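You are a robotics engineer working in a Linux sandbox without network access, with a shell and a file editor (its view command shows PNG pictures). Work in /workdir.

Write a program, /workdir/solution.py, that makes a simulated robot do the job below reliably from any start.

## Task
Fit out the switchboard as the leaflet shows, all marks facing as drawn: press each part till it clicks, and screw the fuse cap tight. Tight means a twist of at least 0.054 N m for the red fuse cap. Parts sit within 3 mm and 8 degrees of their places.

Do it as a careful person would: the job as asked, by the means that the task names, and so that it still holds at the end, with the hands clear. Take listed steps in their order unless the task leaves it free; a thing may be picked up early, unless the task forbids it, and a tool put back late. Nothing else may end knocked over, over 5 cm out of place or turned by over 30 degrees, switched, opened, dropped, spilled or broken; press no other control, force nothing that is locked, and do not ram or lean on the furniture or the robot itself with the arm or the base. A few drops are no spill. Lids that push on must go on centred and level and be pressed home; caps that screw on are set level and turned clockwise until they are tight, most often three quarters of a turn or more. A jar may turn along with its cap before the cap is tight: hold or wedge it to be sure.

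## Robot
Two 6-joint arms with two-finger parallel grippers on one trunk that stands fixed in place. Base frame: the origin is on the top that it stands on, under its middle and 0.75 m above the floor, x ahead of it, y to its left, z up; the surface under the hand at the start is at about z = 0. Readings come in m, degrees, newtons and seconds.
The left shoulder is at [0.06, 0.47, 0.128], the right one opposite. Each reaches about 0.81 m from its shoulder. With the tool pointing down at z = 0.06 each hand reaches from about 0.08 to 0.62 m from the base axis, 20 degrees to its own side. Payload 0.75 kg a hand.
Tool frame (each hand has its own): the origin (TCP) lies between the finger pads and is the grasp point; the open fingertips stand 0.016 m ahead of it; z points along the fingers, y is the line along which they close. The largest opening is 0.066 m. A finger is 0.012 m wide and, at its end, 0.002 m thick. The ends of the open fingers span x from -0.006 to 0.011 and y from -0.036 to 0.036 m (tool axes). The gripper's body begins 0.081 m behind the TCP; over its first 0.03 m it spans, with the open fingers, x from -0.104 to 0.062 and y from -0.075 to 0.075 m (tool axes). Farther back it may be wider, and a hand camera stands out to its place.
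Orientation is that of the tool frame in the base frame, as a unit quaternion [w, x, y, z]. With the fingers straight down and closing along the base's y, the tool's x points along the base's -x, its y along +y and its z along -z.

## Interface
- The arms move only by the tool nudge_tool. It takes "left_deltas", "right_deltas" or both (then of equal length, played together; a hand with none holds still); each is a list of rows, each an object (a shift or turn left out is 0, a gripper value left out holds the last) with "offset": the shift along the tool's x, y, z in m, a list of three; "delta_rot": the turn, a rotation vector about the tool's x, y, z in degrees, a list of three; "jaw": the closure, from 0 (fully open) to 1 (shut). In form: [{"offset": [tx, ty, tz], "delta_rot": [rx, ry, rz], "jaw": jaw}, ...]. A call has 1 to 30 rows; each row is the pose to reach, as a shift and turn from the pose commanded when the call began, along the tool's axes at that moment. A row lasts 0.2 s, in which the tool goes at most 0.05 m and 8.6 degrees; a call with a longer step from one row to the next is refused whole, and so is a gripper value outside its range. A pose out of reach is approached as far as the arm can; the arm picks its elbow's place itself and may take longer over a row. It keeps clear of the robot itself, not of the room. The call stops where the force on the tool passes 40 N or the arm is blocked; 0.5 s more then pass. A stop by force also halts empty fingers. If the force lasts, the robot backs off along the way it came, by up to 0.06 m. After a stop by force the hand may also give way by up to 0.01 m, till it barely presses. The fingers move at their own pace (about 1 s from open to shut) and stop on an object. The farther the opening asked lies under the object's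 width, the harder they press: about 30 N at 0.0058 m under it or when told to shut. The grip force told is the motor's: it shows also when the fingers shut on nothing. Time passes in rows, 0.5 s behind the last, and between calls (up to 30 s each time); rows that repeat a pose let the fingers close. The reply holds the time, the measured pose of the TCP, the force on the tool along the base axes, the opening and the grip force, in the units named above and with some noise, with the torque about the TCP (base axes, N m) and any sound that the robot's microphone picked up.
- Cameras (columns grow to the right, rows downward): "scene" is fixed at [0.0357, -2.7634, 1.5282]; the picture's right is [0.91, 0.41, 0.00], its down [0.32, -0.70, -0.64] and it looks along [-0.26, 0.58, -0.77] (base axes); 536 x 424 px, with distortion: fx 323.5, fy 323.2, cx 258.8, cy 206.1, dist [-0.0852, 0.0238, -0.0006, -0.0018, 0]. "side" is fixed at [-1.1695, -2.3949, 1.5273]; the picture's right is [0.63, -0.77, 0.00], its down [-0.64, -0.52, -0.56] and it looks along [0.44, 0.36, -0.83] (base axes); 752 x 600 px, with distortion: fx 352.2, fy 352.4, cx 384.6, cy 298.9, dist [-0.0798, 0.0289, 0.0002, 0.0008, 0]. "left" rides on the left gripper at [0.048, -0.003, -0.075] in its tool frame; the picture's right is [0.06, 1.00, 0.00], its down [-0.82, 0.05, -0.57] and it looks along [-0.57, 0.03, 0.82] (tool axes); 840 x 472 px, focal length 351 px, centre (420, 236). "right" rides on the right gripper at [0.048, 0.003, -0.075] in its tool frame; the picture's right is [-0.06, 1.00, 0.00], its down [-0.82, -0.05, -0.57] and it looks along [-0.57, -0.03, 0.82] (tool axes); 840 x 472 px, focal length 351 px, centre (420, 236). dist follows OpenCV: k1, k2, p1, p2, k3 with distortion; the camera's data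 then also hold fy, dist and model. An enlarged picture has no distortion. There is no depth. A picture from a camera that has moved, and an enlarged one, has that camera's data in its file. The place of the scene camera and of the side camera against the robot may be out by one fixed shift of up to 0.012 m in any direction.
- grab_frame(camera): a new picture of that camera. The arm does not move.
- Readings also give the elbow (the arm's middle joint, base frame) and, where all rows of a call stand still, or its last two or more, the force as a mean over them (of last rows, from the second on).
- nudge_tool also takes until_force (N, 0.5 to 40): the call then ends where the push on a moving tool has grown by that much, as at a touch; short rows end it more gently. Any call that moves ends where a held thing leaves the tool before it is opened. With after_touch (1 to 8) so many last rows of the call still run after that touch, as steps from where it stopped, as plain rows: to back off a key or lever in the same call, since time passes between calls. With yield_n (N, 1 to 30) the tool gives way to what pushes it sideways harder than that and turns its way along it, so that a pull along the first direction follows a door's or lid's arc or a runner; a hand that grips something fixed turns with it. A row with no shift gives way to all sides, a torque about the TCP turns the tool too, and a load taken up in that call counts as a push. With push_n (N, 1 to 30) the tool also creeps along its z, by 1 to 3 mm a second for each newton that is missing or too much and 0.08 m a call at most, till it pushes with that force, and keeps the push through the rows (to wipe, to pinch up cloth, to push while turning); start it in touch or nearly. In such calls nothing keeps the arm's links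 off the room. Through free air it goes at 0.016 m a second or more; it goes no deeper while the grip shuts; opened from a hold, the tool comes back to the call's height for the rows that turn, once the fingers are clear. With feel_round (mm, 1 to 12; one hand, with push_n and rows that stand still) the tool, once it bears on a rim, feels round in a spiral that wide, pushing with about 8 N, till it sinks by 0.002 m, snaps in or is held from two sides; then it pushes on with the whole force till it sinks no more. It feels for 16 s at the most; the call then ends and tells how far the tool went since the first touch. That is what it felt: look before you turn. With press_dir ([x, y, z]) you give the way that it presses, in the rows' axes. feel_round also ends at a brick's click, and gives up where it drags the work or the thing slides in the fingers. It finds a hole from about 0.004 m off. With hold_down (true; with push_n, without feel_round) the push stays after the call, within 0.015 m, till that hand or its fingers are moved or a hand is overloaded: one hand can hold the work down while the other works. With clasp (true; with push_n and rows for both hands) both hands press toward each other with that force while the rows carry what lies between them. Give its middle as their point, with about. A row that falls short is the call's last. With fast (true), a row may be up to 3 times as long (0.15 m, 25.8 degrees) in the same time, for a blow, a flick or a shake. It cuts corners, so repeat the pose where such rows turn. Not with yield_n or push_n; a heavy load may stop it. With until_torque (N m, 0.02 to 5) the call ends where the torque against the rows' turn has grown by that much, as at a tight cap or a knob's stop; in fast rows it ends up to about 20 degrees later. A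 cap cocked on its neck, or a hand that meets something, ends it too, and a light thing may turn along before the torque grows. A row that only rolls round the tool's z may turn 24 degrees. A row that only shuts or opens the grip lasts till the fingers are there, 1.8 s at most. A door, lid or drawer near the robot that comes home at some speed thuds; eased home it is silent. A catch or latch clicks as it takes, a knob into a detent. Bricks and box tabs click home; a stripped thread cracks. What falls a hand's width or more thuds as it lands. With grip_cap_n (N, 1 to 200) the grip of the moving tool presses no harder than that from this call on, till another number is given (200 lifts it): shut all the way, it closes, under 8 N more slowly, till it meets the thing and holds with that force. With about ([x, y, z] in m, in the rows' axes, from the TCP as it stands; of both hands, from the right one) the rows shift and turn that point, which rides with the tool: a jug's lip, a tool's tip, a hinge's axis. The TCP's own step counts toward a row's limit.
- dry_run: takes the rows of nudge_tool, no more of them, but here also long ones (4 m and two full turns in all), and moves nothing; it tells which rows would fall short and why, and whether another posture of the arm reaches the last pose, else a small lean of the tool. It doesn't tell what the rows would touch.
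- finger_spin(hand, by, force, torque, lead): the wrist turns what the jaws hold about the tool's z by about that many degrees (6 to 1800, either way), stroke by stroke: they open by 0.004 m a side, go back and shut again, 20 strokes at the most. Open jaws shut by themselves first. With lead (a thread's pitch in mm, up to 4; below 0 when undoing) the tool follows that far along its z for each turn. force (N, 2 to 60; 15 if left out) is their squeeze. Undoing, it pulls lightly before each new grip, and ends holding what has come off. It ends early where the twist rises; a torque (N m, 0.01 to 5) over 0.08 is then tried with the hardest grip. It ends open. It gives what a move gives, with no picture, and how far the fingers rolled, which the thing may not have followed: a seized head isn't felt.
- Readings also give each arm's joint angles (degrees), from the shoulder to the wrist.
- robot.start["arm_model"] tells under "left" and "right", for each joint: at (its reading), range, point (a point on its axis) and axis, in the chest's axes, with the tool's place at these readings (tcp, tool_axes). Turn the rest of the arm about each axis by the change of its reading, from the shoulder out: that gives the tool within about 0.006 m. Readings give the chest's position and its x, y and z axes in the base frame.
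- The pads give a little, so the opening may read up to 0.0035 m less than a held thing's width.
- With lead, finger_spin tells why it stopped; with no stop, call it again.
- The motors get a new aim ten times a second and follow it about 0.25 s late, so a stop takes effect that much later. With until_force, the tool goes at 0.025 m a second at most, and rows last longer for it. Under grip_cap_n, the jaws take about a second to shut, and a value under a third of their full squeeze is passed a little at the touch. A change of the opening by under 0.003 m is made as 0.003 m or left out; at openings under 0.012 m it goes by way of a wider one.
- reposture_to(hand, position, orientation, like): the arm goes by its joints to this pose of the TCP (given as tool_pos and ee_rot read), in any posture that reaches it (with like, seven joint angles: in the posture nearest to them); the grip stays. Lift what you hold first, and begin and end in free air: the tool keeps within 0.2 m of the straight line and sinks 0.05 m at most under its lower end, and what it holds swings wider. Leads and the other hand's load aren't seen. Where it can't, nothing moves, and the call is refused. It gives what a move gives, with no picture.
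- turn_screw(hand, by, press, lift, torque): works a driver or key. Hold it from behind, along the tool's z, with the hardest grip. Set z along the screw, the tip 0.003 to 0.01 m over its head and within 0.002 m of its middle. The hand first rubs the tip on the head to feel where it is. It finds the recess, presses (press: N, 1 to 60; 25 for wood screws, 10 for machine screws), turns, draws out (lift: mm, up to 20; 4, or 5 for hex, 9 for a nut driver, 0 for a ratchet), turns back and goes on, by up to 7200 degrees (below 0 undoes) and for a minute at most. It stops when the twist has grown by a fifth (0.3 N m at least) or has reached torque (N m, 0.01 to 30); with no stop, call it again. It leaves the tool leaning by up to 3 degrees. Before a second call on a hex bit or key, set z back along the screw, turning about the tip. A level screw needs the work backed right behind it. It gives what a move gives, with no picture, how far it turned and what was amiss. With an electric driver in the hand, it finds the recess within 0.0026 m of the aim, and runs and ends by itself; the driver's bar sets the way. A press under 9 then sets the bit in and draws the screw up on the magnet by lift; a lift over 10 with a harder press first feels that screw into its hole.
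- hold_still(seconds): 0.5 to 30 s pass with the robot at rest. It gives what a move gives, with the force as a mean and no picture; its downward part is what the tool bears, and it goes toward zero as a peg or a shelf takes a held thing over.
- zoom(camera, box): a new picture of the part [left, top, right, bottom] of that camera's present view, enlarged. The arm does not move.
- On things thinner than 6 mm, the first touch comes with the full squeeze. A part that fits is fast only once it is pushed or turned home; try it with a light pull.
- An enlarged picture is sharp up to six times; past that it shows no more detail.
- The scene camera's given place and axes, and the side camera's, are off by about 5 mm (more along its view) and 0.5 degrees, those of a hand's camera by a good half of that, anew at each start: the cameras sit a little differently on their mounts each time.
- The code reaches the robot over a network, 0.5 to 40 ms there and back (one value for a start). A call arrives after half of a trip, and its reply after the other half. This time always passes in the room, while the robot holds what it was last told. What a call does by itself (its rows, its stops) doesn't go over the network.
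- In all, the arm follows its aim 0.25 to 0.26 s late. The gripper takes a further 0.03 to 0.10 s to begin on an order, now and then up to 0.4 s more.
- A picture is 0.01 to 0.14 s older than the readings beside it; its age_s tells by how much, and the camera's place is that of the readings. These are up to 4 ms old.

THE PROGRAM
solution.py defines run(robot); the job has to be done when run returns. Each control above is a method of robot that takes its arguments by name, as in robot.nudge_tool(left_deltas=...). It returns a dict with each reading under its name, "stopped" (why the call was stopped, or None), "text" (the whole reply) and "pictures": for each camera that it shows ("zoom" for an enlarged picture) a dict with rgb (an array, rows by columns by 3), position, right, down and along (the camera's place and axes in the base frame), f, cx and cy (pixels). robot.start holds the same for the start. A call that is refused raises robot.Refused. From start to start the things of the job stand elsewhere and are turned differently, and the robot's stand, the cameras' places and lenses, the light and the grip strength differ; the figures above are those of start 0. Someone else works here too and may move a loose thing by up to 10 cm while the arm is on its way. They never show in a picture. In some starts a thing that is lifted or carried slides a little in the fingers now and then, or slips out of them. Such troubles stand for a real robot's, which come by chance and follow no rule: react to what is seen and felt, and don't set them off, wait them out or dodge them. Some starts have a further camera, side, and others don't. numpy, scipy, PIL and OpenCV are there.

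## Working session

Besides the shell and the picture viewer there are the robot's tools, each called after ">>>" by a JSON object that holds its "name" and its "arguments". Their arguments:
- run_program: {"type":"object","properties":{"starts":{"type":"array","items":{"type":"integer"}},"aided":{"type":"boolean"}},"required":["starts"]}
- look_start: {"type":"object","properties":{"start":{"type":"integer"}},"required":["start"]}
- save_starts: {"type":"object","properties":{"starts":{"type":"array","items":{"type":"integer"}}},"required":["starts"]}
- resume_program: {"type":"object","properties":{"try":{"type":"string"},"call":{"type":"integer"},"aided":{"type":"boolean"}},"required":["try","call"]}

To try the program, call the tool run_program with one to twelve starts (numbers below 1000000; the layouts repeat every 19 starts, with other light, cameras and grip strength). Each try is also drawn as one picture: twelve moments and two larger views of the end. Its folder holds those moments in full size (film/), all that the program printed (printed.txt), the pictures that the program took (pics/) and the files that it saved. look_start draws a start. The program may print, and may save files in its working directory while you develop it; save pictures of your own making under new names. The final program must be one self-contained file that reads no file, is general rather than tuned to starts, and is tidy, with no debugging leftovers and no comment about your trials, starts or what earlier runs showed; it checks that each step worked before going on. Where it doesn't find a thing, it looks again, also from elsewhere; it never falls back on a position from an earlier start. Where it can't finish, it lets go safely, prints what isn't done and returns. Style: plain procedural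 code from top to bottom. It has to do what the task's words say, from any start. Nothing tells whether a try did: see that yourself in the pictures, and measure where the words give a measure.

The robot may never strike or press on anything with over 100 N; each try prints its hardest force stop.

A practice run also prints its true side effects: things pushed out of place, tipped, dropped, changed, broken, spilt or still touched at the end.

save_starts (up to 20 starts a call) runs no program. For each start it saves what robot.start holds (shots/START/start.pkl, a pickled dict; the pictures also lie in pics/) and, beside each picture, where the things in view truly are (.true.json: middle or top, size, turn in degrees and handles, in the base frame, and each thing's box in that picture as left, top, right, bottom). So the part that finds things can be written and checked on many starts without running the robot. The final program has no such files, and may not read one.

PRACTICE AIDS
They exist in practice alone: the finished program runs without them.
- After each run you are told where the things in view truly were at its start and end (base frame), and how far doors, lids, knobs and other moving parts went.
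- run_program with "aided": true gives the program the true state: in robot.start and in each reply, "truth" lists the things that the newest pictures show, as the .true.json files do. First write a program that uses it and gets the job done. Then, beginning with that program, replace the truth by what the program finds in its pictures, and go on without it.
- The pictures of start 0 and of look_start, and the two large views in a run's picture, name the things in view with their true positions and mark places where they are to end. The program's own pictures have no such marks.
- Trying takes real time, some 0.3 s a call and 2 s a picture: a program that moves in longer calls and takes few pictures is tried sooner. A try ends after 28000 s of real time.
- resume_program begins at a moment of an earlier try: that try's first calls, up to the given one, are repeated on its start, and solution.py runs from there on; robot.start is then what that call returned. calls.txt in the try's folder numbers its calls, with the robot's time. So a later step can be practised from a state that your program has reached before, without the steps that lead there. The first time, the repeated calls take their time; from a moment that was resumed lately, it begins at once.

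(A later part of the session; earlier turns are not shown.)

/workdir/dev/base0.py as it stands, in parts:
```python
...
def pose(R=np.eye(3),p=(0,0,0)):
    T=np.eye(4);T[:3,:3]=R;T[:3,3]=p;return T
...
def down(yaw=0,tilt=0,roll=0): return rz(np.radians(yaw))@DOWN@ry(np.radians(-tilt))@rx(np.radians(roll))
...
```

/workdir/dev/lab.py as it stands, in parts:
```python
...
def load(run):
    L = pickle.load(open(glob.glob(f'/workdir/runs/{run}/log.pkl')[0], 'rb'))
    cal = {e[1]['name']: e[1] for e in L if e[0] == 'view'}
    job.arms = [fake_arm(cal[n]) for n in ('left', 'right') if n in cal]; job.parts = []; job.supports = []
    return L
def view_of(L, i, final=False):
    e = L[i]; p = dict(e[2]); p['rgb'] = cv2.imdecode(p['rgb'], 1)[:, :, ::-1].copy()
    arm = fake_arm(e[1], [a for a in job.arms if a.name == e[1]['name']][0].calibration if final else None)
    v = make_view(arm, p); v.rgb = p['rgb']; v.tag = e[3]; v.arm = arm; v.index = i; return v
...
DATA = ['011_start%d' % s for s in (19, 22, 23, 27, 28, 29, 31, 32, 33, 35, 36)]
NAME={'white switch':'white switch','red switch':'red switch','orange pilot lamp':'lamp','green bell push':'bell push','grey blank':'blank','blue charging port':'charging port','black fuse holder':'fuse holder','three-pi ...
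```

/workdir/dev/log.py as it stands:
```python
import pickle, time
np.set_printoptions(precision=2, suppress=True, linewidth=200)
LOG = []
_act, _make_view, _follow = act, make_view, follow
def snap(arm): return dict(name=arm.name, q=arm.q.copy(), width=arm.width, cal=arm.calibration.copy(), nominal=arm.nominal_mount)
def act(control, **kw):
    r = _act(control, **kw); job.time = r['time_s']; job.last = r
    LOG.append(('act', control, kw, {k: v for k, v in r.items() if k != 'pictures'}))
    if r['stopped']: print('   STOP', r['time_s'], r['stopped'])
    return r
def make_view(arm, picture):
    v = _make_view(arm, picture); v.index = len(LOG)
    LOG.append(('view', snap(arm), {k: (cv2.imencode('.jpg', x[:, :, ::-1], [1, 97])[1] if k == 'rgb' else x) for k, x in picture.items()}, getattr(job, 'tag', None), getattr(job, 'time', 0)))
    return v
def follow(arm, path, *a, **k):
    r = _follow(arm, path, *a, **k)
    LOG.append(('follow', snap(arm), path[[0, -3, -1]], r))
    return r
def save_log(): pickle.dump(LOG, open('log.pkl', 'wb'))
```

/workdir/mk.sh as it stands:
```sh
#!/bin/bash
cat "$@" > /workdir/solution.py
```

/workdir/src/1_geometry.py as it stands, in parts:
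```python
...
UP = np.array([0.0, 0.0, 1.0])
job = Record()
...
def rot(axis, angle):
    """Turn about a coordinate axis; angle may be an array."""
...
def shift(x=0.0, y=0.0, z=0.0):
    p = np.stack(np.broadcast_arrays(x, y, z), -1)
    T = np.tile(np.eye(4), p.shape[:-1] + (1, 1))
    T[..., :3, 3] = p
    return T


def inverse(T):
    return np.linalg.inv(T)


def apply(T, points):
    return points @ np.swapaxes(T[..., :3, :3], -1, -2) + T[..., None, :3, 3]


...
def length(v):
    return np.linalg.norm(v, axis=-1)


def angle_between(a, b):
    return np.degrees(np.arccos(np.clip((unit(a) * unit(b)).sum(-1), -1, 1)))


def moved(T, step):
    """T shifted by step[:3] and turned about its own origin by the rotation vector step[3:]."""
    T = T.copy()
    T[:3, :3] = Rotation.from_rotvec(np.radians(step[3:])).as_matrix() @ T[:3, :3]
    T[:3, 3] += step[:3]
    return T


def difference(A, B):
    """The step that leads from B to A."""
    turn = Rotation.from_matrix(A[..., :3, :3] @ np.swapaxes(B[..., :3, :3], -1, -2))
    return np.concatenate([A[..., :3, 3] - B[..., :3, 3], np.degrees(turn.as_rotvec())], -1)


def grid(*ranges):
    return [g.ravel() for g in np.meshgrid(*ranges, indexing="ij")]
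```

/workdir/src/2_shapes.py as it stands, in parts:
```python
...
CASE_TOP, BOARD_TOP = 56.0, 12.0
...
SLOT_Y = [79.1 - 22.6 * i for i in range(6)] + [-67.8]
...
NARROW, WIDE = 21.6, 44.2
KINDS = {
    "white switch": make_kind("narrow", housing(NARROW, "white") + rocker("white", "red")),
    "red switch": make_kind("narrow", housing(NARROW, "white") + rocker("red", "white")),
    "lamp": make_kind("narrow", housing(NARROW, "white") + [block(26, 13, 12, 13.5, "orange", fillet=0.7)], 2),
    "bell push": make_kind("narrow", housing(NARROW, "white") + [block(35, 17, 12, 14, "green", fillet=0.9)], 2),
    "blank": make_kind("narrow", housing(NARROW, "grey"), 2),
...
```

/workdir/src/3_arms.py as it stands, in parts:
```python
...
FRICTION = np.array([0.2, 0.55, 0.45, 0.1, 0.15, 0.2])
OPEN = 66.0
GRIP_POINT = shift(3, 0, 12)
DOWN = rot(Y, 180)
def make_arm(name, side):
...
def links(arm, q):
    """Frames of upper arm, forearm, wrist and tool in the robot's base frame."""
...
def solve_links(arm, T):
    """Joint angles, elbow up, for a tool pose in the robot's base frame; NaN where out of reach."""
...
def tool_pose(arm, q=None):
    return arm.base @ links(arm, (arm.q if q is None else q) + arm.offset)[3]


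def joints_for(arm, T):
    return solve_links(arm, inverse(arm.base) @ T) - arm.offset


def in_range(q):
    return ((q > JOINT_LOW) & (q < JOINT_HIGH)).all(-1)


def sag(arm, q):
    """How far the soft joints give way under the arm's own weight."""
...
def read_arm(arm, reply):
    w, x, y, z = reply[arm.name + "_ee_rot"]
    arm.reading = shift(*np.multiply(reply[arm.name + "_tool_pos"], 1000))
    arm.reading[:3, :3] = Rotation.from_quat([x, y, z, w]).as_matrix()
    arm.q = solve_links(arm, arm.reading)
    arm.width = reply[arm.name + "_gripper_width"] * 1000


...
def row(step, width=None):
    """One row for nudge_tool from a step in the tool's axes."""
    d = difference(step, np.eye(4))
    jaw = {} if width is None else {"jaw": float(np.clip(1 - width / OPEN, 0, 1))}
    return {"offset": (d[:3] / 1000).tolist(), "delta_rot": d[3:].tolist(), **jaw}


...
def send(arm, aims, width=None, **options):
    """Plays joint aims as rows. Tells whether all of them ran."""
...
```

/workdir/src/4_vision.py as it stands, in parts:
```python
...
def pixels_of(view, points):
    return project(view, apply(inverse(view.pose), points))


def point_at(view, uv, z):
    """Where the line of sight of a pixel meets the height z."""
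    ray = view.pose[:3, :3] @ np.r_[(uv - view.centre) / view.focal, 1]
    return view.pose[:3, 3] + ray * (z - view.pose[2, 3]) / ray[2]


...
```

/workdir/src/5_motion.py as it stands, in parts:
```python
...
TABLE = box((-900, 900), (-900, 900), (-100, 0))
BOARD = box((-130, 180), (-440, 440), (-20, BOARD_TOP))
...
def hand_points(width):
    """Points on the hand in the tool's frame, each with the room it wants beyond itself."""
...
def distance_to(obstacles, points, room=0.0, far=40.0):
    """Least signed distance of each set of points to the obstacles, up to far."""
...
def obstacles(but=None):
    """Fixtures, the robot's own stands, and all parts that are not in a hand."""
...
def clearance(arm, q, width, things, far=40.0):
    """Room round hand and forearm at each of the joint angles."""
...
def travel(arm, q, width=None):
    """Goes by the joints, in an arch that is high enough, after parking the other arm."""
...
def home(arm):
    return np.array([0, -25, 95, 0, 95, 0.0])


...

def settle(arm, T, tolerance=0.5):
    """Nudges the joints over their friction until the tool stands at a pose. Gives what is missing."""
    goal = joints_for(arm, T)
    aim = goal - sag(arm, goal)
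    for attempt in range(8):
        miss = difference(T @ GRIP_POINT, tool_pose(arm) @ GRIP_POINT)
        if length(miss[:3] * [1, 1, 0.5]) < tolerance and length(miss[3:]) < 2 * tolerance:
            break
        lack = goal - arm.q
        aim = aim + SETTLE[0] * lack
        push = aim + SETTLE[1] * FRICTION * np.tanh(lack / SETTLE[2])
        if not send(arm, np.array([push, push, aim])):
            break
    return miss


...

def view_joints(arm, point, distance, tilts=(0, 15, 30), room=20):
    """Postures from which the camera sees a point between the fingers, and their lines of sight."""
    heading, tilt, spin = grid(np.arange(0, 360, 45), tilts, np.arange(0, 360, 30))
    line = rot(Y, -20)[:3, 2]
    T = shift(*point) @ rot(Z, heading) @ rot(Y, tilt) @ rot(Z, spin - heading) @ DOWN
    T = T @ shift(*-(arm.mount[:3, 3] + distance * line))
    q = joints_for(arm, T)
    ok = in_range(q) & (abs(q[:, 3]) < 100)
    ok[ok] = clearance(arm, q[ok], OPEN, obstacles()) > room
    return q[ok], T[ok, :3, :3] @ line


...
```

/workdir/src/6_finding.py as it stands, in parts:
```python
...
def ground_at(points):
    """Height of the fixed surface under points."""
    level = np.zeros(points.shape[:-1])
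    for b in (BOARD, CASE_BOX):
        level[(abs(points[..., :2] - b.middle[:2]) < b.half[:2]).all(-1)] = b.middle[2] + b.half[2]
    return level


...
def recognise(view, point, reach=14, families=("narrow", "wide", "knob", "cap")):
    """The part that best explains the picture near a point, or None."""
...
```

>>> {"name": "run_program", "arguments": {"starts": [0,1]}}

```text
start 0: the program ran to its end; ended at 562 s after 363 calls; force stops 0; side effects: none; picture: runs/012_start0/film.png
truly, at the start (base frame, m): ceramic fuse link middle [0.264, 0.185, 0.028], turned -90.0 degrees; white switch middle [0.483, -0.247, 0.023], turned -61.0 degrees; white switch middle [0.38, -0.336, 0.023], turned 68.0 degrees; white switch middle [0.456, -0.447, 0.018], turned -107.0 degrees; white switch middle [0.292, -0.426, 0.023], turned -15.0 degrees; white switch middle [0.417, -0.149, 0.023], turned 34.0 degrees; white switch middle [0.539, -0.312, 0.011], turned 2.0 degrees; fan regulator middle [0.479, 0.06, 0.032], turned -88.0 degrees; orange pilot lamp middle [0.208, -0.245, 0.023], turned -143.0 degrees; black fuse holder middle [0.53, -0.399, 0.017], turned 0.0 degrees; grey blank middle [0.316, -0.227, 0.023], turned 36.0 degrees; green bell push middle [0.188, -0.367, 0.018], turned -165.0 degrees; blue charging port middle [0.394, -0.231, 0.023], turned -176.0 degrees; red switch middle [0.352, -0.161, 0.023], turned 154.0 degrees; three-pin outlet middle [0.462, -0.01, 0.027], turned 155.0 degrees; gold cover frame middle [0.394, 0.295, 0.03], turned -90.0 degrees
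truly, at the end (base frame, m): ceramic fuse link middle [0.264, 0.185, 0.028], turned -90.0 degrees; white switch middle [0.483, -0.247, 0.023], turned -61.0 degrees; white switch middle [0.38, -0.336, 0.023], turned 68.0 degrees; white switch middle [0.456, -0.447, 0.018], turned -107.0 degrees; white switch middle [0.292, -0.426, 0.023], turned -15.0 degrees; white switch middle [0.417, -0.149, 0.023], turned 34.0 degrees; white switch middle [0.539, -0.312, 0.011], turned 2.0 degrees; fan regulator middle [0.479, 0.06, 0.032], turned -88.0 degrees; orange pilot lamp middle [0.208, -0.245, 0.023], turned -143.0 degrees; black fuse holder middle [0.53, -0.399, 0.017], turned 0.0 degrees; grey blank middle [0.316, -0.227, 0.023], turned 36.0 degrees; green bell push middle [0.188, -0.367, 0.018], turned -165.0 degrees; blue charging port middle [0.394, -0.231, 0.023], turned -176.0 degrees; red switch middle [0.352, -0.161, 0.023], turned 154.0 degrees; three-pin outlet middle [0.462, -0.01, 0.027], turned 155.0 degrees; gold cover frame middle [0.394, 0.295, 0.03], turned -90.0 degrees
(0.5, 0.6, 0.15) xy [2.15 2.06 1.49 0.76 0.91 1.04 1.05 0.97] z [2.62 2.47 2.2  2.13 1.36 1.22 1.85 1.83] drift 0.63
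(1, 0, 0.1) xy [1.36 1.79 1.   1.43 1.08 0.7  1.35 1.26] z [2.63 2.18 2.28 2.01 1.52 2.25 2.78 2.87] drift 0.44
(0.3, 1, 0.1) xy [1.79 1.23 0.94 0.82 0.85 0.65 0.65 0.59] z [2.39 3.23 1.74 1.27 1.42 1.41 0.72 0.7 ] drift 0.48
(0.5, 0.6, 0.4) xy [1.12 1.5  0.9  1.06 0.91 0.75 0.63 0.64] z [1.63 1.56 1.07 1.28 0.7  1.23 1.4  1.35] drift 0.53
(0.7, 0.3, 0.15) xy [1.24 1.71 0.88 0.73 0.61 1.03 1.15 0.98] z [2.96 1.99 1.54 1.02 0.37 1.03 2.11 2.08] drift 0.49

start 1: the program ran to its end; ended at 559 s after 363 calls; force stops 0; side effects: none; picture: runs/012_start1/film.png
truly, at the start (base frame, m): ceramic fuse link middle [0.264, 0.185, 0.028], turned -90.0 degrees; white switch middle [0.491, -0.291, 0.023], turned 6.0 degrees; white switch middle [0.208, -0.249, 0.023], turned -41.0 degrees; white switch middle [0.262, -0.146, 0.023], turned -62.0 degrees; white switch middle [0.55, -0.381, 0.015], turned -1.0 degrees; white switch middle [0.483, -0.018, 0.023], turned -177.0 degrees; fan regulator middle [0.459, 0.113, 0.032], turned -34.0 degrees; orange pilot lamp middle [0.314, -0.232, 0.023], turned -136.0 degrees; grey blank middle [0.291, -0.348, 0.023], turned 91.0 degrees; green bell push middle [0.322, -0.404, 0.023], turned -38.0 degrees; blue charging port middle [0.395, -0.429, 0.023], turned -157.0 degrees; red switch middle [0.338, -0.153, 0.023], turned -37.0 degrees; three-pin outlet middle [0.466, -0.089, 0.027], turned 18.0 degrees; gold cover frame middle [0.394, 0.295, 0.03], turned -90.0 degrees; teak switchboard case middle [0.334, 0.01, 0.034], turned -90.0 degrees; switchboard job board middle [0.359, 0.01, 0.016], turned -90.0 degrees
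truly, at the end (base frame, m): ceramic fuse link middle [0.264, 0.185, 0.028], turned -90.0 degrees; white switch middle [0.208, -0.249, 0.023], turned -41.0 degrees; white switch middle [0.262, -0.146, 0.023], turned -62.0 degrees; white switch middle [0.483, -0.018, 0.023], turned -177.0 degrees; fan regulator middle [0.459, 0.113, 0.032], turned -34.0 degrees; orange pilot lamp middle [0.314, -0.232, 0.023], turned -136.0 degrees; grey blank middle [0.291, -0.348, 0.023], turned 91.0 degrees; green bell push middle [0.322, -0.404, 0.023], turned -38.0 degrees; blue charging port middle [0.395, -0.429, 0.023], turned -157.0 degrees; red switch middle [0.338, -0.153, 0.023], turned -37.0 degrees; three-pin outlet middle [0.466, -0.089, 0.027], turned 18.0 degrees; gold cover frame middle [0.394, 0.295, 0.03], turned -90.0 degrees; red fuse cap middle [0.191, 0.346, 0.01], turned 85.0 degrees; blue regulator knob middle [0.194, 0.125, 0.015], turned -31.0 degrees; teak switchboard case middle [0.334, 0.01, 0.034], turned -90.0 degrees; switchboard job board middle [0.359, 0.01, 0.016], turned -90.0 degrees
(0.5, 0.6, 0.15) xy [1.64 1.59 0.98 0.7  1.05 1.11 1.2  1.02] z [2.07 2.35 1.66 1.3  0.96 0.82 0.58 0.63] drift 0.46
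(1, 0, 0.1) xy [1.26 1.13 1.56 0.76 1.48 0.94 1.4  1.19] z [2.17 2.   1.6  2.5  2.07 1.13 1.43 1.95] drift 0.87
(0.3, 1, 0.1) xy [1.74 0.96 1.02 1.21 0.87 0.83 0.84 0.89] z [2.9  2.18 1.35 1.34 1.15 1.04 1.24 1.13] drift 0.54
(0.5, 0.6, 0.4) xy [1.53 0.99 0.9  0.69 0.74 0.79 1.03 0.9 ] z [2.01 1.91 1.52 1.37 0.96 1.05 2.54 3.07] drift 0.72
(0.7, 0.3, 0.15) xy [1.5  1.1  0.75 0.52 0.52 0.75 1.25 1.17] z [2.18 1.64 0.8  1.62 1.69 1.54 1.21 1.19] drift 0.4
```

```bash
cd /workdir && cat > dev/t19.py <<'E'
exec(open('/workdir/dev/lab.py').read())
L=pickle.load(open('/workdir/runs/012_start0/log.pkl','rb'))
arm=Record(name='right',shoulder=np.array([60,-470,128.]),offset=np.zeros(6))
cmd=None;n=0
for e in L:
    if e[0]!='act': continue
    k=e[2];read_arm(arm,e[3])
    if e[1]=='reposture_to' and k['hand']=='right':
        w,x,y,z=k['orientation'];cmd=shift(*np.multiply(k['position'],1000));cmd[:3,:3]=Rotation.from_quat([x,y,z,w]).as_matrix()
    if 'right_deltas' in k:
        Ts=[cmd@moved(np.eye(4),np.r_[np.multiply(r['offset'],1000),r['delta_rot']]) for r in k['right_deltas']];cmd=Ts[-1];qs=solve_links(arm,np.array(Ts))
    n+=1
    if 58<n<96:
        if len(qs)>3: q0=qs[-1]+sag(arm,qs[-1]);print('--',e[3]['time_s'])
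        f=lambda v:' '.join('%5.2f'%x for x in v[[0,1,2,4]])
        print(e[1][:4],'push',f(qs[-2]+sag(arm,qs[-1])-q0),'| aim',f(qs[-1]+sag(arm,qs[-1])-q0),'| q',f(arm.q-q0),'| F',np.round(e[3]['right_ft_force']))
E
python3 dev/t19.py
```

```text
-- 95.4
nudg push -0.06 -0.54  0.45 -0.15 | aim  0.00  0.00  0.00  0.00 | q  0.03  0.47 -0.33  0.01 | F [ 1.  2. -0.]
nudg push -0.03 -0.46  0.33 -0.02 | aim -0.03 -0.46  0.33 -0.02 | q  0.07  0.25  0.23 -0.08 | F [ 2.  6. -0.]
nudg push -0.10 -0.70  0.10  0.05 | aim -0.10 -0.70  0.10  0.05 | q  0.07  0.41 -0.18  0.43 | F [-0. -0. -2.]
nudg push -0.17 -1.10  0.28 -0.38 | aim -0.17 -1.10  0.28 -0.38 | q  0.05 -0.01 -0.19  0.06 | F [2. 6. 0.]
nudg push -0.22 -1.08  0.47 -0.45 | aim -0.22 -1.08  0.47 -0.45 | q  0.03 -0.37  0.24 -0.53 | F [ 5. 11.  2.]
nudg push -0.25 -0.70  0.22  0.07 | aim -0.25 -0.70  0.22  0.07 | q  0.04 -0.41  0.41 -0.36 | F [3. 9. 2.]
nudg push -0.29 -0.28 -0.19  0.43 | aim -0.29 -0.28 -0.19  0.43 | q  0.01 -0.30  0.15  0.52 | F [-2. -2. -2.]
hold push -0.29 -0.28 -0.19  0.43 | aim -0.29 -0.28 -0.19  0.43 | q -0.01 -0.32  0.09  0.49 | F [-1. -2. -2.]
-- 107.3
nudg push  0.01  0.55 -0.45  0.15 | aim  0.00  0.00  0.00  0.00 | q -0.04  0.20 -1.14  0.69 | F [ -5. -10.  -3.]
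-- 109.2
nudg push  0.02 -0.53  0.45 -0.15 | aim  0.00  0.00  0.00  0.00 | q -0.01  0.72 -0.71  0.18 | F [4. 7. 1.]
nudg push  0.03 -0.76  0.66 -0.20 | aim  0.00 -0.21  0.21 -0.06 | q -0.03  0.49  0.13 -0.22 | F [ 6. 10.  2.]
nudg push  0.07 -0.91 -0.22  0.15 | aim  0.01 -0.36  0.17  0.01 | q -0.02 -0.00  0.22 -0.10 | F [2. 3. 0.]
nudg push  0.06 -0.27 -0.33  0.15 | aim  0.02 -0.35  0.11  0.04 | q -0.02  0.05 -0.03  0.09 | F [4. 9. 2.]
nudg push  0.08 -0.57  0.24 -0.11 | aim  0.03 -0.37  0.12  0.01 | q -0.01  0.01  0.03 -0.03 | F [3. 7. 2.]
nudg push  0.05 -0.33 -0.02  0.05 | aim  0.03 -0.36  0.11  0.01 | q -0.07  0.05 -0.08  0.09 | F [ 1.  4. -1.]
nudg push  0.17 -0.60  0.41 -0.13 | aim  0.05 -0.38  0.13 -0.02 | q -0.07  0.02 -0.03  0.08 | F [0. 2. 0.]
hold push  0.17 -0.60  0.41 -0.13 | aim  0.05 -0.38  0.13 -0.02 | q -0.05  0.04 -0.14  0.18 | F [0. 3. 1.]
-- 121.2
nudg push  0.04  0.55 -0.45  0.15 | aim  0.00  0.00  0.00  0.00 | q -0.02  0.15 -0.63  0.17 | F [2. 6. 2.]
-- 123.1
nudg push  0.01 -0.54  0.45 -0.15 | aim  0.00  0.00  0.00  0.00 | q -0.02  0.34 -0.00  0.18 | F [-2. -4. -2.]
nudg push  0.02 -0.39  0.00 -0.13 | aim  0.01 -0.17  0.00 -0.09 | q  0.02  0.37 -0.18  0.17 | F [-1. -1. -2.]
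nudg push -0.00 -0.59  0.21 -0.22 | aim  0.00 -0.35  0.09 -0.18 | q  0.01  0.27 -0.17  0.26 | F [ 1.  1. -1.]
nudg push -0.00 -0.66  0.28 -0.37 | aim  0.00 -0.48  0.17 -0.31 | q -0.04  0.31 -0.27 -0.22 | F [2. 6. 1.]
nudg push  0.03 -0.83  0.47 -0.17 | aim  0.02 -0.63  0.31 -0.21 | q -0.03  0.14 -0.05 -0.27 | F [3. 5. 0.]
nudg push  0.04 -0.79  0.37 -0.03 | aim  0.04 -0.69  0.33 -0.08 | q -0.02  0.05 -0.25  0.34 | F [ 1.  0. -1.]
nudg push  0.05 -0.75  0.61 -0.32 | aim  0.04 -0.71  0.46 -0.26 | q -0.01  0.09 -0.34  0.41 | F [ 1.  1. -1.]
hold push  0.05 -0.75  0.61 -0.32 | aim  0.04 -0.71  0.46 -0.26 | q -0.07  0.04 -0.38  0.45 | F [-0.  0. -1.]
-- 135.1
nudg push  0.05  0.55 -0.45  0.15 | aim  0.00  0.00  0.00  0.00 | q  0.00  0.11 -0.47  0.33 | F [-2. -5. -2.]
-- 137.0
nudg push -0.00 -0.54  0.45 -0.15 | aim  0.00  0.00  0.00  0.00 | q -0.07  0.54  0.11 -0.24 | F [ 2.  4. -1.]
nudg push  0.08 -0.54 -0.16  0.20 | aim  0.05 -0.37 -0.07  0.16 | q -0.06  0.42 -0.15  0.20 | F [ 0.  2. -2.]
nudg push  0.11 -0.82  0.13 -0.02 | aim  0.09 -0.66  0.03  0.02 | q -0.02  0.40 -0.52  0.63 | F [ 0.  1. -1.]
nudg push  0.11 -1.10  0.53 -0.47 | aim  0.10 -0.94  0.39 -0.42 | q -0.03 -0.12  0.03 -0.26 | F [4. 7. 1.]
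nudg push  0.13 -0.72  0.34 -0.20 | aim  0.12 -0.84  0.37 -0.24 | q -0.04 -0.07  0.15 -0.33 | F [ 4. 10.  1.]
nudg push  0.17 -0.70  0.17  0.02 | aim  0.15 -0.78  0.27 -0.02 | q  0.00 -0.05  0.22 -0.28 | F [ 5. 10.  2.]
nudg push  0.15 -0.68 -0.01  0.21 | aim  0.15 -0.74  0.11  0.17 | q -0.02 -0.07  0.12  0.31 | F [-1. -2. -2.]
hold push  0.15 -0.68 -0.01  0.21 | aim  0.15 -0.74  0.11  0.17 | q  0.03 -0.08 -0.05  0.39 | F [ 1. -1. -2.]
-- 149.3
nudg push -0.20 -0.55  0.45 -0.15 | aim  0.00  0.00  0.00  0.00 | q  0.15  0.38  0.08 -0.09 | F [1. 3. 0.]
-- 151.3
nudg push -0.08  0.52  0.45 -0.15 | aim  0.00  0.00  0.00  0.00 | q  0.13 -0.01 -0.17  0.29 | F [-1. -0. -0.]
```

```bash
cd /workdir && cat > dev/t19.py <<'E'
exec(open('/workdir/dev/lab.py').read())
L=pickle.load(open('/workdir/runs/012_start0/log.pkl','rb'))
arm=Record(name='right',shoulder=np.array([60,-470,128.]),offset=np.zeros(6))
cmd=None;n=0;R=[]
for e in L:
    if e[0]!='act': continue
    k=e[2];read_arm(arm,e[3])
    if e[1]=='reposture_to' and k['hand']=='right':
        w,x,y,z=k['orientation'];cmd=shift(*np.multiply(k['position'],1000));cmd[:3,:3]=Rotation.from_quat([x,y,z,w]).as_matrix()
    if 'right_deltas' in k:
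        Ts=[cmd@moved(np.eye(4),np.r_[np.multiply(r['offset'],1000),r['delta_rot']]) for r in k['right_deltas']];cmd=Ts[-1];qs=solve_links(arm,np.array(Ts))
    n+=1
    if n<6: continue
    T=links(arm,arm.q)[3];J=np.array([difference(links(arm,arm.q+0.01*d)[3],T)/0.01*np.r_[[0.001*57.3]*3,1,1,1] for d in np.eye(6)])
    F=np.r_[e[3].get('right_mean force',e[3]['right_ft_force']),e[3]['right_moment']];tau=J@F
    R.append(np.r_[tau,qs[-1]+sag(arm,qs[-1])-arm.q,e[1]=='hold_still',arm.q])
R=np.array(R)
for j in range(6):
    for sel in (R[:,12]==0,R[:,12]==1):
        A=np.c_[R[sel,6+j],np.ones(sel.sum())];c=np.linalg.lstsq(A,R[sel,j],rcond=None)[0]
        print(j,'tau std',R[sel,j].std().round(3),'lag std',R[sel,6+j].std().round(2),'fit',c,'corr',np.corrcoef(R[sel,j],R[sel,6+j])[0,1].round(2),end=' | ')
    print()
print(np.corrcoef(R[:,:12].T)[:6,6:])
print(R[75:100,[1,2,4,7,8,10]])
E
python3 dev/t19.py
```

```text
0 tau std 0.247 lag std 0.14 fit [-0.36  0.04] corr -0.2 | 0 tau std 0.086 lag std 0.14 fit [-0.43  0.04] corr -0.72 | 
1 tau std 0.519 lag std 0.4 fit [0.22 0.22] corr 0.17 | 1 tau std 0.427 lag std 0.33 fit [0.15 0.28] corr 0.11 | 
2 tau std 1.161 lag std 0.51 fit [-0.52 -0.17] corr -0.23 | 2 tau std 0.967 lag std 0.39 fit [-0.65  0.04] corr -0.26 | 
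3 tau std 0.111 lag std 0.12 fit [-0.15  0.01] corr -0.16 | 3 tau std 0.059 lag std 0.12 fit [-0.28  0.01] corr -0.57 | 
4 tau std 0.875 lag std 0.32 fit [-0.68 -0.61] corr -0.25 | 4 tau std 0.682 lag std 0.27 fit [-0.72 -0.44] corr -0.29 | 
5 tau std 0.036 lag std 0.15 fit [-0.05  0.01] corr -0.21 | 5 tau std 0.04 lag std 0.17 fit [-0.05  0.01] corr -0.21 | 
[[-0.22  0.19 -0.09 -0.08  0.06 -0.06]
 [ 0.01  0.17 -0.26  0.02 -0.16 -0.09]
 [-0.11  0.49 -0.23 -0.   -0.24 -0.15]
 [-0.25  0.2  -0.12 -0.18  0.09 -0.12]
 [-0.12  0.58 -0.18 -0.02 -0.25 -0.11]
 [-0.28  0.14 -0.14 -0.2   0.09 -0.21]]
[[-0.02 -1.21 -1.28 -0.76  0.36  0.06]
 [ 0.55  0.19 -0.1  -0.75  0.58 -0.42]
 [ 0.57  0.13 -0.17 -0.8   0.8  -0.66]
 [ 0.38  0.02 -0.17 -0.76  0.84 -0.71]
 [ 0.73  1.29  1.06 -0.11  0.47 -0.33]
 [ 0.67 -0.59 -1.05 -0.54 -0.11  0.24]
 [ 0.77  0.12 -0.35 -0.79  0.07 -0.04]
 [ 0.49  0.13 -0.18 -1.06  0.55 -0.61]
 [-0.11 -1.59 -1.56 -0.81  0.36 -0.16]
 [-0.41 -2.23 -2.03 -0.77  0.22  0.08]
 [-0.62 -2.52 -2.17 -0.73  0.05  0.25]
 [ 1.1   1.01  0.36 -0.67 -0.01 -0.15]
 [ 1.11  0.95  0.28 -0.66  0.16 -0.22]
 [ 0.06 -0.68 -0.57 -0.38 -0.08  0.09]
 [ 0.29  0.4   0.22  0.01  0.17 -0.29]
 [ 0.21  0.41  0.16  0.01  0.19 -0.11]
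 [-0.11  0.21  0.19  0.01  0.21 -0.07]
 [ 0.34  1.4   0.85 -0.02  0.25 -0.29]
 [-0.18 -1.06 -0.69 -0.05  0.35  0.07]
 [-0.16 -0.29 -0.21 -0.04  0.24 -0.26]
 [-0.61 -1.   -0.39 -0.06  0.29 -0.04]
 [-0.25 -0.65 -0.33 -0.04  0.21  0.01]
 [ 0.23  0.38  0.14 -0.54  0.52 -0.34]
 [ 0.01  0.31  0.21 -0.19  0.69 -0.47]
 [-0.43 -1.59 -1.07 -0.47  0.88 -0.41]]
```

```bash
cd /workdir && cat > dev/x4.py <<'E'
def run(robot):
    job.robot, job.parts, job.supports = robot, [], []
    job.arms = [make_arm('left', 1), make_arm('right', -1)]
    arm = job.arms[1]; travel(job.arms[0], home(job.arms[0]))
    T = shift(0, -100, 150) @ rot(Z, 90) @ DOWN
    travel(arm, joints_for(arm, T)); act('hold_still', seconds=3)
    goal = joints_for(arm, T); aim = goal - sag(arm, goal); q0 = arm.q.copy()
    f = lambda v: ' '.join('%5.2f' % x for x in v[[1, 2, 4]])
    for j, step in ((4, 0.1), (2, 0.2), (1, 0.25)):
        for k in list(range(1, 7)) + list(range(5, -7, -1)) + list(range(-5, 1)):
            send(arm, np.array([aim + np.eye(6)[j] * k * step])); a = arm.q - q0
            act('hold_still', seconds=1)
            print(j, '%5.2f' % (k * step), '|', f(a), '|', f(arm.q - q0), '|', np.array(job.last['right_joint angles'])[[1, 3, 5]], np.round(job.last['right_mean force']))
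    print(robot.dry_run(right_deltas=[row(shift(1))]).keys())
E
./mk.sh src/[1-6]*.py dev/log.py dev/x4.py
```

```text
(no output)
```

>>> {"name": "run_program", "arguments": {"starts": [0]}}

```text
start 0: the program ran to its end; ended at 173 s after 150 calls; force stops 0; side effects: none; picture: runs/013_start0/film.png
truly, at the start (base frame, m): ceramic fuse link middle [0.264, 0.185, 0.028], turned -90.0 degrees; white switch middle [0.483, -0.247, 0.023], turned -61.0 degrees; white switch middle [0.38, -0.336, 0.023], turned 68.0 degrees; white switch middle [0.456, -0.447, 0.018], turned -107.0 degrees; white switch middle [0.292, -0.426, 0.023], turned -15.0 degrees; white switch middle [0.417, -0.149, 0.023], turned 34.0 degrees; white switch middle [0.539, -0.312, 0.011], turned 2.0 degrees; fan regulator middle [0.479, 0.06, 0.032], turned -88.0 degrees; orange pilot lamp middle [0.208, -0.245, 0.023], turned -143.0 degrees; black fuse holder middle [0.53, -0.399, 0.017], turned 0.0 degrees; grey blank middle [0.316, -0.227, 0.023], turned 36.0 degrees; green bell push middle [0.188, -0.367, 0.018], turned -165.0 degrees; blue charging port middle [0.394, -0.231, 0.023], turned -176.0 degrees; red switch middle [0.352, -0.161, 0.023], turned 154.0 degrees; three-pin outlet middle [0.462, -0.01, 0.027], turned 155.0 degrees; gold cover frame middle [0.394, 0.295, 0.03], turned -90.0 degrees
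truly, at the end (base frame, m): ceramic fuse link middle [0.264, 0.185, 0.028], turned -90.0 degrees; white switch middle [0.483, -0.247, 0.023], turned -61.0 degrees; white switch middle [0.38, -0.336, 0.023], turned 68.0 degrees; white switch middle [0.456, -0.447, 0.018], turned -107.0 degrees; white switch middle [0.292, -0.426, 0.023], turned -15.0 degrees; white switch middle [0.417, -0.149, 0.023], turned 34.0 degrees; white switch middle [0.539, -0.312, 0.011], turned 2.0 degrees; fan regulator middle [0.479, 0.06, 0.032], turned -88.0 degrees; orange pilot lamp middle [0.208, -0.245, 0.023], turned -143.0 degrees; black fuse holder middle [0.53, -0.399, 0.017], turned 0.0 degrees; grey blank middle [0.316, -0.227, 0.023], turned 36.0 degrees; green bell push middle [0.188, -0.367, 0.018], turned -165.0 degrees; blue charging port middle [0.394, -0.231, 0.023], turned -176.0 degrees; red switch middle [0.352, -0.161, 0.023], turned 154.0 degrees; three-pin outlet middle [0.462, -0.01, 0.027], turned 155.0 degrees; gold cover frame middle [0.394, 0.295, 0.03], turned -90.0 degrees
6 -0.04 | [27.  65.5 86.5] [-3. -4. -2.]
2 -1.00 | -0.14 -0.69  0.02 | -0.14 -0.69  0.02 | [27.  65.4 86.4] [ 0.  0. -0.]
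2 -0.80 | -0.18 -0.55  0.28 | -0.16 -0.60  0.31 | [27.  65.4 86.8] [-2. -3. -1.]
2 -0.60 | -0.22 -0.25 -0.21 | -0.13 -0.35 -0.05 | [27.  65.7 86.4] [3. 3. 2.]
2 -0.40 | -0.20  0.02 -0.25 | -0.19  0.01 -0.18 | [27.  66.  86.3] [1. 2. 0.]
2 -0.20 | -0.18 -0.04  0.21 | -0.18 -0.04  0.21 | [27.  66.  86.6] [-0. -1. -0.]
2  0.00 | -0.21  0.03 -0.05 | -0.24  0.12 -0.11 | [27.  66.1 86.4] [2. 3. 2.]
1  0.25 | -0.24  0.67 -0.53 | -0.20  0.61 -0.41 | [27.  66.6 86. ] [-0. -1.  0.]
1  0.50 | -0.14  0.57  0.17 | -0.12  0.54  0.19 | [27.  66.6 86.7] [-3. -4. -1.]
1  0.75 | -0.10  0.50  0.09 | -0.03  0.35  0.17 | [27.1 66.6 86.5] [-2. -3.  0.]
1  1.00 |  0.34  0.51  0.20 |  0.38  0.46  0.22 | [27.5 66.5 86.7] [-4. -5. -1.]
1  1.25 |  0.28  0.60 -0.07 |  0.44  0.36 -0.08 | [27.5 66.5 86.3] [1. 1. 2.]
1  1.50 |  0.61  0.52 -0.18 |  0.65  0.51 -0.22 | [27.8 66.6 86.3] [ 0. -0.  2.]
1  1.25 |  0.73  0.35  0.20 |  0.70  0.42  0.16 | [27.8 66.6 86.5] [-1. -2. -0.]
1  1.00 |  0.71  0.41  0.27 |  0.63  0.54 -0.12 | [27.8 66.6 86.4] [1. 1. 1.]
1  0.75 |  0.66  0.49  0.15 |  0.66  0.46  0.19 | [27.8 66.5 86.7] [-2. -3. -1.]
1  0.50 |  0.60  0.53 -0.05 |  0.62  0.48 -0.02 | [27.8 66.5 86.5] [2. 3. 0.]
1  0.25 |  0.59  0.52 -0.02 |  0.57  0.47  0.04 | [27.8 66.5 86.6] [ 1.  1. -1.]
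1  0.00 |  0.34  0.66 -0.18 |  0.29  0.75 -0.21 | [27.4 66.9 86.2] [5. 7. 1.]
1 -0.25 |  0.27  0.75  0.06 |  0.26  0.68  0.13 | [27.3 66.9 86.5] [ 1.  1. -2.]
1 -0.50 | -0.03  0.77 -0.25 | -0.18  0.79 -0.23 | [27.  66.9 86.2] [4. 6. 0.]
1 -0.75 | -0.29  0.86 -0.30 | -0.29  0.79 -0.25 | [26.8 66.9 86.2] [4. 5. 0.]
1 -1.00 | -0.37  0.85  0.01 | -0.40  0.79  0.11 | [26.8 66.8 86.5] [-0. -0. -3.]
1 -1.25 | -0.51  0.75  0.01 | -0.49  0.63  0.11 | [26.6 66.8 86.5] [ 1.  2. -2.]
1 -1.50 | -1.06  0.80 -0.20 | -1.08  0.80 -0.17 | [26.1 66.8 86.3] [3. 5. 0.]
1 -1.25 | -1.09  0.81 -0.39 | -1.11  0.79 -0.36 | [26.1 66.8 86.1] [3. 4. 0.]
1 -1.00 | -1.04  0.70 -0.36 | -1.04  0.70 -0.36 | [26.1 66.8 86.1] [2. 3. 1.]
1 -0.75 | -1.17  1.10 -0.49 | -1.14  1.03 -0.09 | [26.1 67.  86.4] [-1. -2. -1.]
1 -0.50 | -1.14  1.03 -0.46 | -1.12  1.00 -0.45 | [26.1 67.  86.1] [0. 0. 0.]
1 -0.25 | -1.07  0.99 -0.13 | -1.03  0.90 -0.07 | [26.1 67.  86.4] [-4. -6. -2.]
1  0.00 | -1.02  0.93 -0.36 | -0.82  0.89  0.08 | [26.4 66.9 86.5] [-4. -6. -2.]
dict_keys(['stopped', 'text', 'every row is in reach', 'pictures'])
```

```bash
cd /workdir
python3 - <<'E'
s=open('/workdir/src/5_motion.py').read()
a=s.index('def settle(');b=s.index('def view_joints(')
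s=s[:a]+'''def settle(arm, T, tolerance=0.7):
    """Nudges the joints over their friction until the tool stands at a pose."""
    goal = joints_for(arm, T)
    aim = goal - sag(arm, goal)
    for attempt in range(7):
        miss = difference(T @ GRIP_POINT, tool_pose(arm) @ GRIP_POINT)
        if length(miss[:3] * [1, 1, 0.6]) < tolerance and length(miss[3:]) < 1.5:
            break
        lack = goal - arm.q
        aim = aim + 0.3 * lack
        push = aim + FRICTION * np.tanh(lack / 0.12)
        if not send(arm, np.array([push, push, aim])):
            break


'''+s[b:]
open('/workdir/src/5_motion.py','w').write(s)
E
cat > src/7_handling.py <<'E'


# ---------------------------------------------------------------- choosing grasps

def fan(contact, closing, leans, width, cost=0.0):
    """Grasps that close along the y axis of a frame and lean about it; lean 0 comes from its top."""
    return [(shift(*contact) @ closing @ rot(Y, lean) @ DOWN @ inverse(GRIP_POINT), width, cost, abs(lean))
            for lean in leans]


def make_grip(fans, turns, rests):
    """The grasps of a family, the turns that leave its outline the same, and the ways to set it down."""
    poses, widths, costs, leans = map(np.array, zip(*sum(fans, [])))
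    return Record(poses=poses, widths=widths, costs=costs, leans=leans, turns=np.array(turns), rests=np.array(rests))


ENDS, SIDES, FACES = rot(Z, 90), np.eye(4), rot(X, 90)
ALL_ROUND, ANY_TURN = range(-180, 180, 6), rot(Z, np.arange(0, 360, 15))
FROM_BELOW = [lean for lean in ALL_ROUND if abs(lean) >= 114]
GRIPS = {
    "narrow": make_grip([fan((0, 0, 6.5), ENDS, ALL_ROUND, 45), fan((0, 0, -9), ENDS, FROM_BELOW, 36, 1),
                         fan((0, 0, 6.5), SIDES, range(-36, 37, 12), NARROW, 4),
                         fan((12, 0, 6), SIDES, range(42, 139, 12), NARROW, 4),
                         fan((0, 0, -9), SIDES, range(-180, -140, 12), 19, 4),
                         fan((0, 0, -2), FACES, range(-180, 180, 15), 33, 8)],
                        rot(Z, [0, 180]), rot(X, [0, 84, -84])),
    "wide": make_grip([fan((0, 0, 6.5), ENDS, ALL_ROUND, 45), fan((0, 0, -9), ENDS, FROM_BELOW, 39, 1)],
                      rot(Z, [0, 90, 180, 270]), rot(X, [0, 84, -84])),
    "knob": make_grip([fan((0, 0, 8), SIDES, ALL_ROUND, 28), fan((9, 0, 8), FACES, range(60, 121, 15), 16, 8)],
                      ANY_TURN, rot(Y, [0, 90, -90])),
    "cap": make_grip([fan((0, 0, 13), SIDES, ALL_ROUND, 20)], ANY_TURN, rot(Y, [0, 90, -90])),
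    "link": make_grip([fan((0, 0, 10), SIDES, range(-96, 97, 6), 6)],
                      [*ANY_TURN, *ANY_TURN @ rot(X, 180)], rot(Y, [90, -90])),
    "cover": make_grip([fan((0, 0, 8.5), ENDS, range(-12, 13, 6), 32)], rot(Z, [0, 180]), [np.eye(4)])}
STANDOFF, PLAY = 45.0, 14.0


def strain(arm, T):
    """What it costs to work at tool poses: their slant and an awkward posture; infinite out of reach."""
    q, above = joints_for(arm, T), joints_for(arm, T @ shift(z=-STANDOFF))
    slant = angle_between(T[..., :3, 2], -UP)
    cost = (slant / 30) ** 2 + (np.maximum(slant - 48, 0) / 5) ** 2 + (np.maximum(45 - q[..., 2], 0) / 12) ** 2 \
        + (np.maximum(35 - q[..., 4], 0) / 10) ** 2 + (q[..., 3] / 90) ** 2 + (q[..., 5] / 170) ** 4
    return np.where(in_range(q) & in_range(above) & (slant < 64), cost, np.inf)


def working_cost(arm, T, widths, things):
    """The strain at tool poses, and what it costs to come close to things on the way in."""
    cost = strain(arm, T)
    widths = np.broadcast_to(widths, cost.shape)
    for width in np.unique(widths):
        chosen = np.isfinite(cost) & (widths == width)
        if chosen.any():
            q = joints_for(arm, T[chosen][:, None] @ shift(z=[0, -15, -STANDOFF]))
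            room = clearance(arm, q, min(width, OPEN), things, 8).min(-1)
            cost[chosen] += np.where(room > -3, np.maximum(3.5 - room, 0) ** 3 / 3, np.inf)
    return cost


def rest_poses(part):
    """Poses in which a part can be set down on free, level ground within easy reach."""
    shape, rests = KINDS[part.name].shape, GRIPS[KINDS[part.name].family].rests
    spots = np.c_[np.transpose(grid(np.arange(-230, 121, 15.0), np.arange(-400, 401, 15.0))), np.zeros(24 * 54)]
    spots[:, 2] = ground_at(spots)
    level = np.ptp(ground_at(spots[:, None] + 30 * rot(Z, np.arange(0, 360, 45))[:, :3, 0]), axis=1) == 0
    things = [b for b in obstacles(but=part) if b is not TABLE and b is not BOARD]
    room = distance_to(things, spots[:, None] + 15 * UP, far=75)
    chosen = []
    for side in (-1, -1, 0, 0, 1, 1):
        ideal = job.arms[0].base[:3, 3] + [185 + 45 * abs(side), 210 * side, 0]
        cost = length(spots - ideal) + 4 * (75 - room) + 1e4 * (~level | (room < 40) | (spots[:, 2] > BOARD_TOP))
        chosen.append(spots[(cost + sum(1e3 * (length(spots - c) < 50) for c in chosen)).argmin()])
    lying = [shift(z=-apply(T, shape.corners)[:, 2].min()) @ T for T in rests @ shift(*-shape.middle)]
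    return np.array([shift(*spot) @ rot(Z, yaw) @ T for spot in chosen for yaw in range(0, 360, 20) for T in lying])


def like_poses(name, T):
    symmetry = KINDS[name].symmetry
    turns = rot(Z, np.arange(0, 360, 360 / symmetry)) if symmetry else GRIPS[KINDS[name].family].turns
    return T @ turns


def plan_move(part, goal):
    """The grasp to take a part with, and its next pose: the goal, or a rest from which a better grasp is had."""
    grip, things = GRIPS[KINDS[part.name].family], obstacles(but=part)
    grasps, goals, rests = grip.turns[:, None] @ grip.poses, like_poses(part.name, goal), rest_poses(part)
    lean_cost = np.where(grip.leans <= (54 if part.name == "fuse link" else 12), (grip.leans / 8) ** 2, np.inf)
    pick, fitting, resting = [], [], []
    for arm in job.arms:
        pick.append(working_cost(arm, part.pose @ grasps, grip.widths + PLAY, things) + grip.costs + part.shunned(arm))
        fits = np.full((len(goals), *grasps.shape[:2]), np.inf)
        upright = np.isfinite(lean_cost)
        fits[..., upright] = lean_cost[upright] + working_cost(
            arm, goals[:, None, None] @ grasps[:, upright], grip.widths[upright] + 4, things)
        fitting.append(fits)
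        T = rests[:, None] @ grip.poses
        resting.append(strain(arm, T) + grip.costs + ground_cost(T, rests, grip))
    pick, fitting, resting = np.array(pick), np.array(fitting), np.array(resting)
    holding = fitting.min((1, 2))
    for step in range(3):
        remaining = (resting + holding[:, None]).min((0, 2)) + 12
        holding = np.minimum(holding, (resting + remaining[:, None]).min(1))
    direct, indirect = pick + fitting.min(1), pick + (resting + remaining[:, None]).min(1)[:, None]
    best = Record(cost=np.inf)
    a, t, g = np.unravel_index(direct.argmin(), direct.shape)
    if np.isfinite(direct[a, t, g]):
        best = Record(cost=direct[a, t, g], arm=job.arms[a], grasp=grasps[t, g], width=grip.widths[g],
                      target=goals[fitting[a, :, t, g].argmin()], final=True)
    for a, t, g in np.transpose(np.unravel_index(np.argsort(indirect, None)[:12], indirect.shape)):
        if indirect[a, t, g] < best.cost:
            cost = pick[a, t, g] + remaining + grip.costs[g] + working_cost(
                job.arms[a], rests @ grip.poses[g], grip.widths[g] + PLAY, things)
            if cost.min() < best.cost:
                best = Record(cost=cost.min(), arm=job.arms[a], grasp=grasps[t, g], width=grip.widths[g],
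                              target=rests[cost.argmin()] @ inverse(grip.turns[t]), final=False)
    return best if np.isfinite(best.cost) else None


def ground_cost(T, rests, grip):
    """Infinite for the grasps that would touch the ground at a rest."""
    count = len(grip.rests)
    hand = hand_points(OPEN)
    height = (apply(T[:count], hand[:, :3])[..., 2] - hand[:, 3]).min(-1) - ground_at(rests[:1, :3, 3])
    return np.tile(np.where(height > 1, 0, np.inf), (len(rests) // count, 1))
E
cat > dev/t20.py <<'E'
exec(open('/workdir/dev/lab.py').read())
import os
def scene(run):
    L=load(run);f=f'/workdir/v/{run}.pkl'
    if not os.path.exists(f):
        by={};P=[]
        for i,e in enumerate(L):
            if e[0]=='view' and isinstance(e[3],tuple): by.setdefault((e[3][1][0],tuple(e[3][1][1])),[]).append(i)
        for (n,p),idx in by.items():
            if n not in NAME or len(idx)!=3 or 'cover' in n or 'link' in n: continue
            v=view_of(L,idx[1]);p=np.array(p);r=recognise(v,point_at(v,pixels_of(v,p[None])[0],20));P.append((NAME[n],r.pose))
        pickle.dump(P,open(f,'wb'))
    job.parts=[Record(name=n,pose=T,shunned=lambda a:0) for n,T in pickle.load(open(f,'rb'))]+[Record(name='cover',pose=shift(60,285,26),shunned=lambda a:0),Record(name='fuse link',pose=shift(-70,175,28),shunned=lambda a:0)]
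    return L
GOAL={'regulator':shift(39,-67.8,56),'outlet':shift(-39,-67.8,56),'knob':shift(39,-67.8,68),'fuse cap':shift(-39,56.5,68),'cover':shift(0,0,66),'fuse link':shift(-39,56.5,75)}
if __name__=='__main__':
  for run in DATA[int(sys.argv[1]):int(sys.argv[2])]:
    scene(run);out=[];t=time.process_time();n=0
    for i,p in enumerate(job.parts):
        goal=GOAL.get(p.name,shift(39*(-1)**i,SLOT_Y[i%6],56));s='';T0=p.pose
        for k in range(5):
            m=plan_move(p,goal);n+=1
            if not m: s+='X';break
            sl=lambda T:angle_between((T@m.grasp)[:3,2],-UP)
            s+=f' {m.arm.name[0]}{m.width:.0f}:{sl(p.pose):.0f}>{sl(m.target):.0f}';p.pose=m.target
            if k==0:c=m.cost
            if m.final:break
        p.pose=T0;out.append(f'{p.name[:5]}@{angle_between(T0[:3,2],UP):.0f}{s} c{c:.0f}')
    print(run,round((time.process_time()-t)/n,2),'; '.join(out))
E
timeout 550 python3 dev/t20.py 0 2 & timeout 550 python3 dev/t20.py 2 4; wait
```

```text
011_start23 0.52 knob@0 l28:12>12 c5; fuse @90 l20:0>0 r20:0>0 r20:48>42 r20:6>6 c29; regul@0 l45:0>0 r45:0>0 c13; white@84 l45:24>60 l45:0>0 c30; outle@0 r45:0>0 c3; white@112 l45:16>12 r45:42>42 r22:0>0 c30; red s@84 r33:6>6 l45:42>42 l45:0>0 c47; white@84 r36:30>30 l45:36>48 l22:0>0 c40; blank@84 r45:42>42 l45:0>0 c18; white@84 r45:42>42 l45:0>0 c19; charg@84 r45:0>0 r45:0>0 r45:0>0 r45:0>0 r45:0>0 c29; white@84 r45:0>0 l45:42>42 r22:0>0 c29; white@84 r45:36>48 l45:0>0 c22; fuse @90 r45:0>6 l45:36>48 l22:0>0 c34; bell @180X c34; lamp@84 r45:42>42 l45:0>0 c19; cover@0 l32:0>0 c0; fuse @0 l6:0>0 c0
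011_start27 0.55 regul@0 l45:0>0 c1; knob@0 l28:0>0 c0; fuse @90X c0; outle@0 l45:12>12 c9; white@84 l45:24>60 l45:0>0 c27; red s@85 r45:37>48 r45:0>0 c18; blank@84 r45:36>48 l45:0>0 c21; charg@84 r45:6>6 l45:42>42 l45:0>0 c29; white@84 r45:36>48 l45:0>0 c18; white@0 r45:6>6 c7; white@84 r45:42>42 l45:0>0 c19; white@84 r45:42>42 r45:0>0 c18; lamp@84 r45:48>36 l45:0>0 c22; bell @84 r45:42>42 l45:0>0 c18; fuse @123 r45:21>18 r45:36>48 l45:0>0 c30; white@117 r45:15>18 l45:42>42 l45:0>0 c31; cover@0 l32:0>0 c0; fuse @0 l6:0>0 c0
011_start19 0.61 fuse @90 l20:0>0 l20:0>0 l20:0>0 l20:0>0 l20:0>0 c29; regul@0 l45:12>12 c10; outle@0 r45:6>6 c13; white@84 r33:16>16 l45:6>6 r45:36>48 r45:0>0 c48; red s@85 r45:37>48 r22:0>0 c27; blank@84 r45:48>36 r45:0>0 c23; charg@84 r45:36>48 l45:0>0 c21; lamp@84 r45:36>48 l45:0>0 c19; white@84 r45:42>42 l45:0>0 c19; white@84 r45:36>48 r45:0>0 c21; white@84 r45:36>48 r22:0>0 c22; bell @98 r33:8>16 l45:36>48 r45:0>0 c47; fuse @73 r45:32>42 l45:0>0 c17; white@84 r45:36>48 l45:0>0 c22; white@85 r45:41>48 l45:0>0 c24; cover@0 l32:0>0 c0; fuse @0 l6:0>0 c0
011_start22 0.57 fuse @90 l20:0>0 l20:0>0 l20:0>0 l20:0>0 l20:0>0 c29; knob@38 l28:38>0 c2; regul@0 l45:0>0 c1; outle@0 r45:12>12 c11; white@84 l33:6>6 r45:42>42 l45:0>0 c46; red s@85 r33:5>6 l45:36>48 l45:0>0 c49; white@84 r45:0>0 l45:42>42 l45:0>0 c30; lamp@84 r45:36>48 l45:0>0 c33; white@84 r45:0>0 l45:42>42 l45:0>0 c30; white@84 r45:36>48 l45:0>0 c20; fuse @90 r45:42>48 l45:0>0 c19; white@83 r45:35>48 l45:0>0 c22; charg@84 r45:42>42 l45:0>0 c18; bell @84 r45:0>0 l45:42>42 l45:0>0 c30; white@84 r45:42>42 l45:0>0 c18; blank@84 r45:36>48 l45:0>0 c20; cover@0 l32:0>0 c0; fuse @0 l6:0>0 c0
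```

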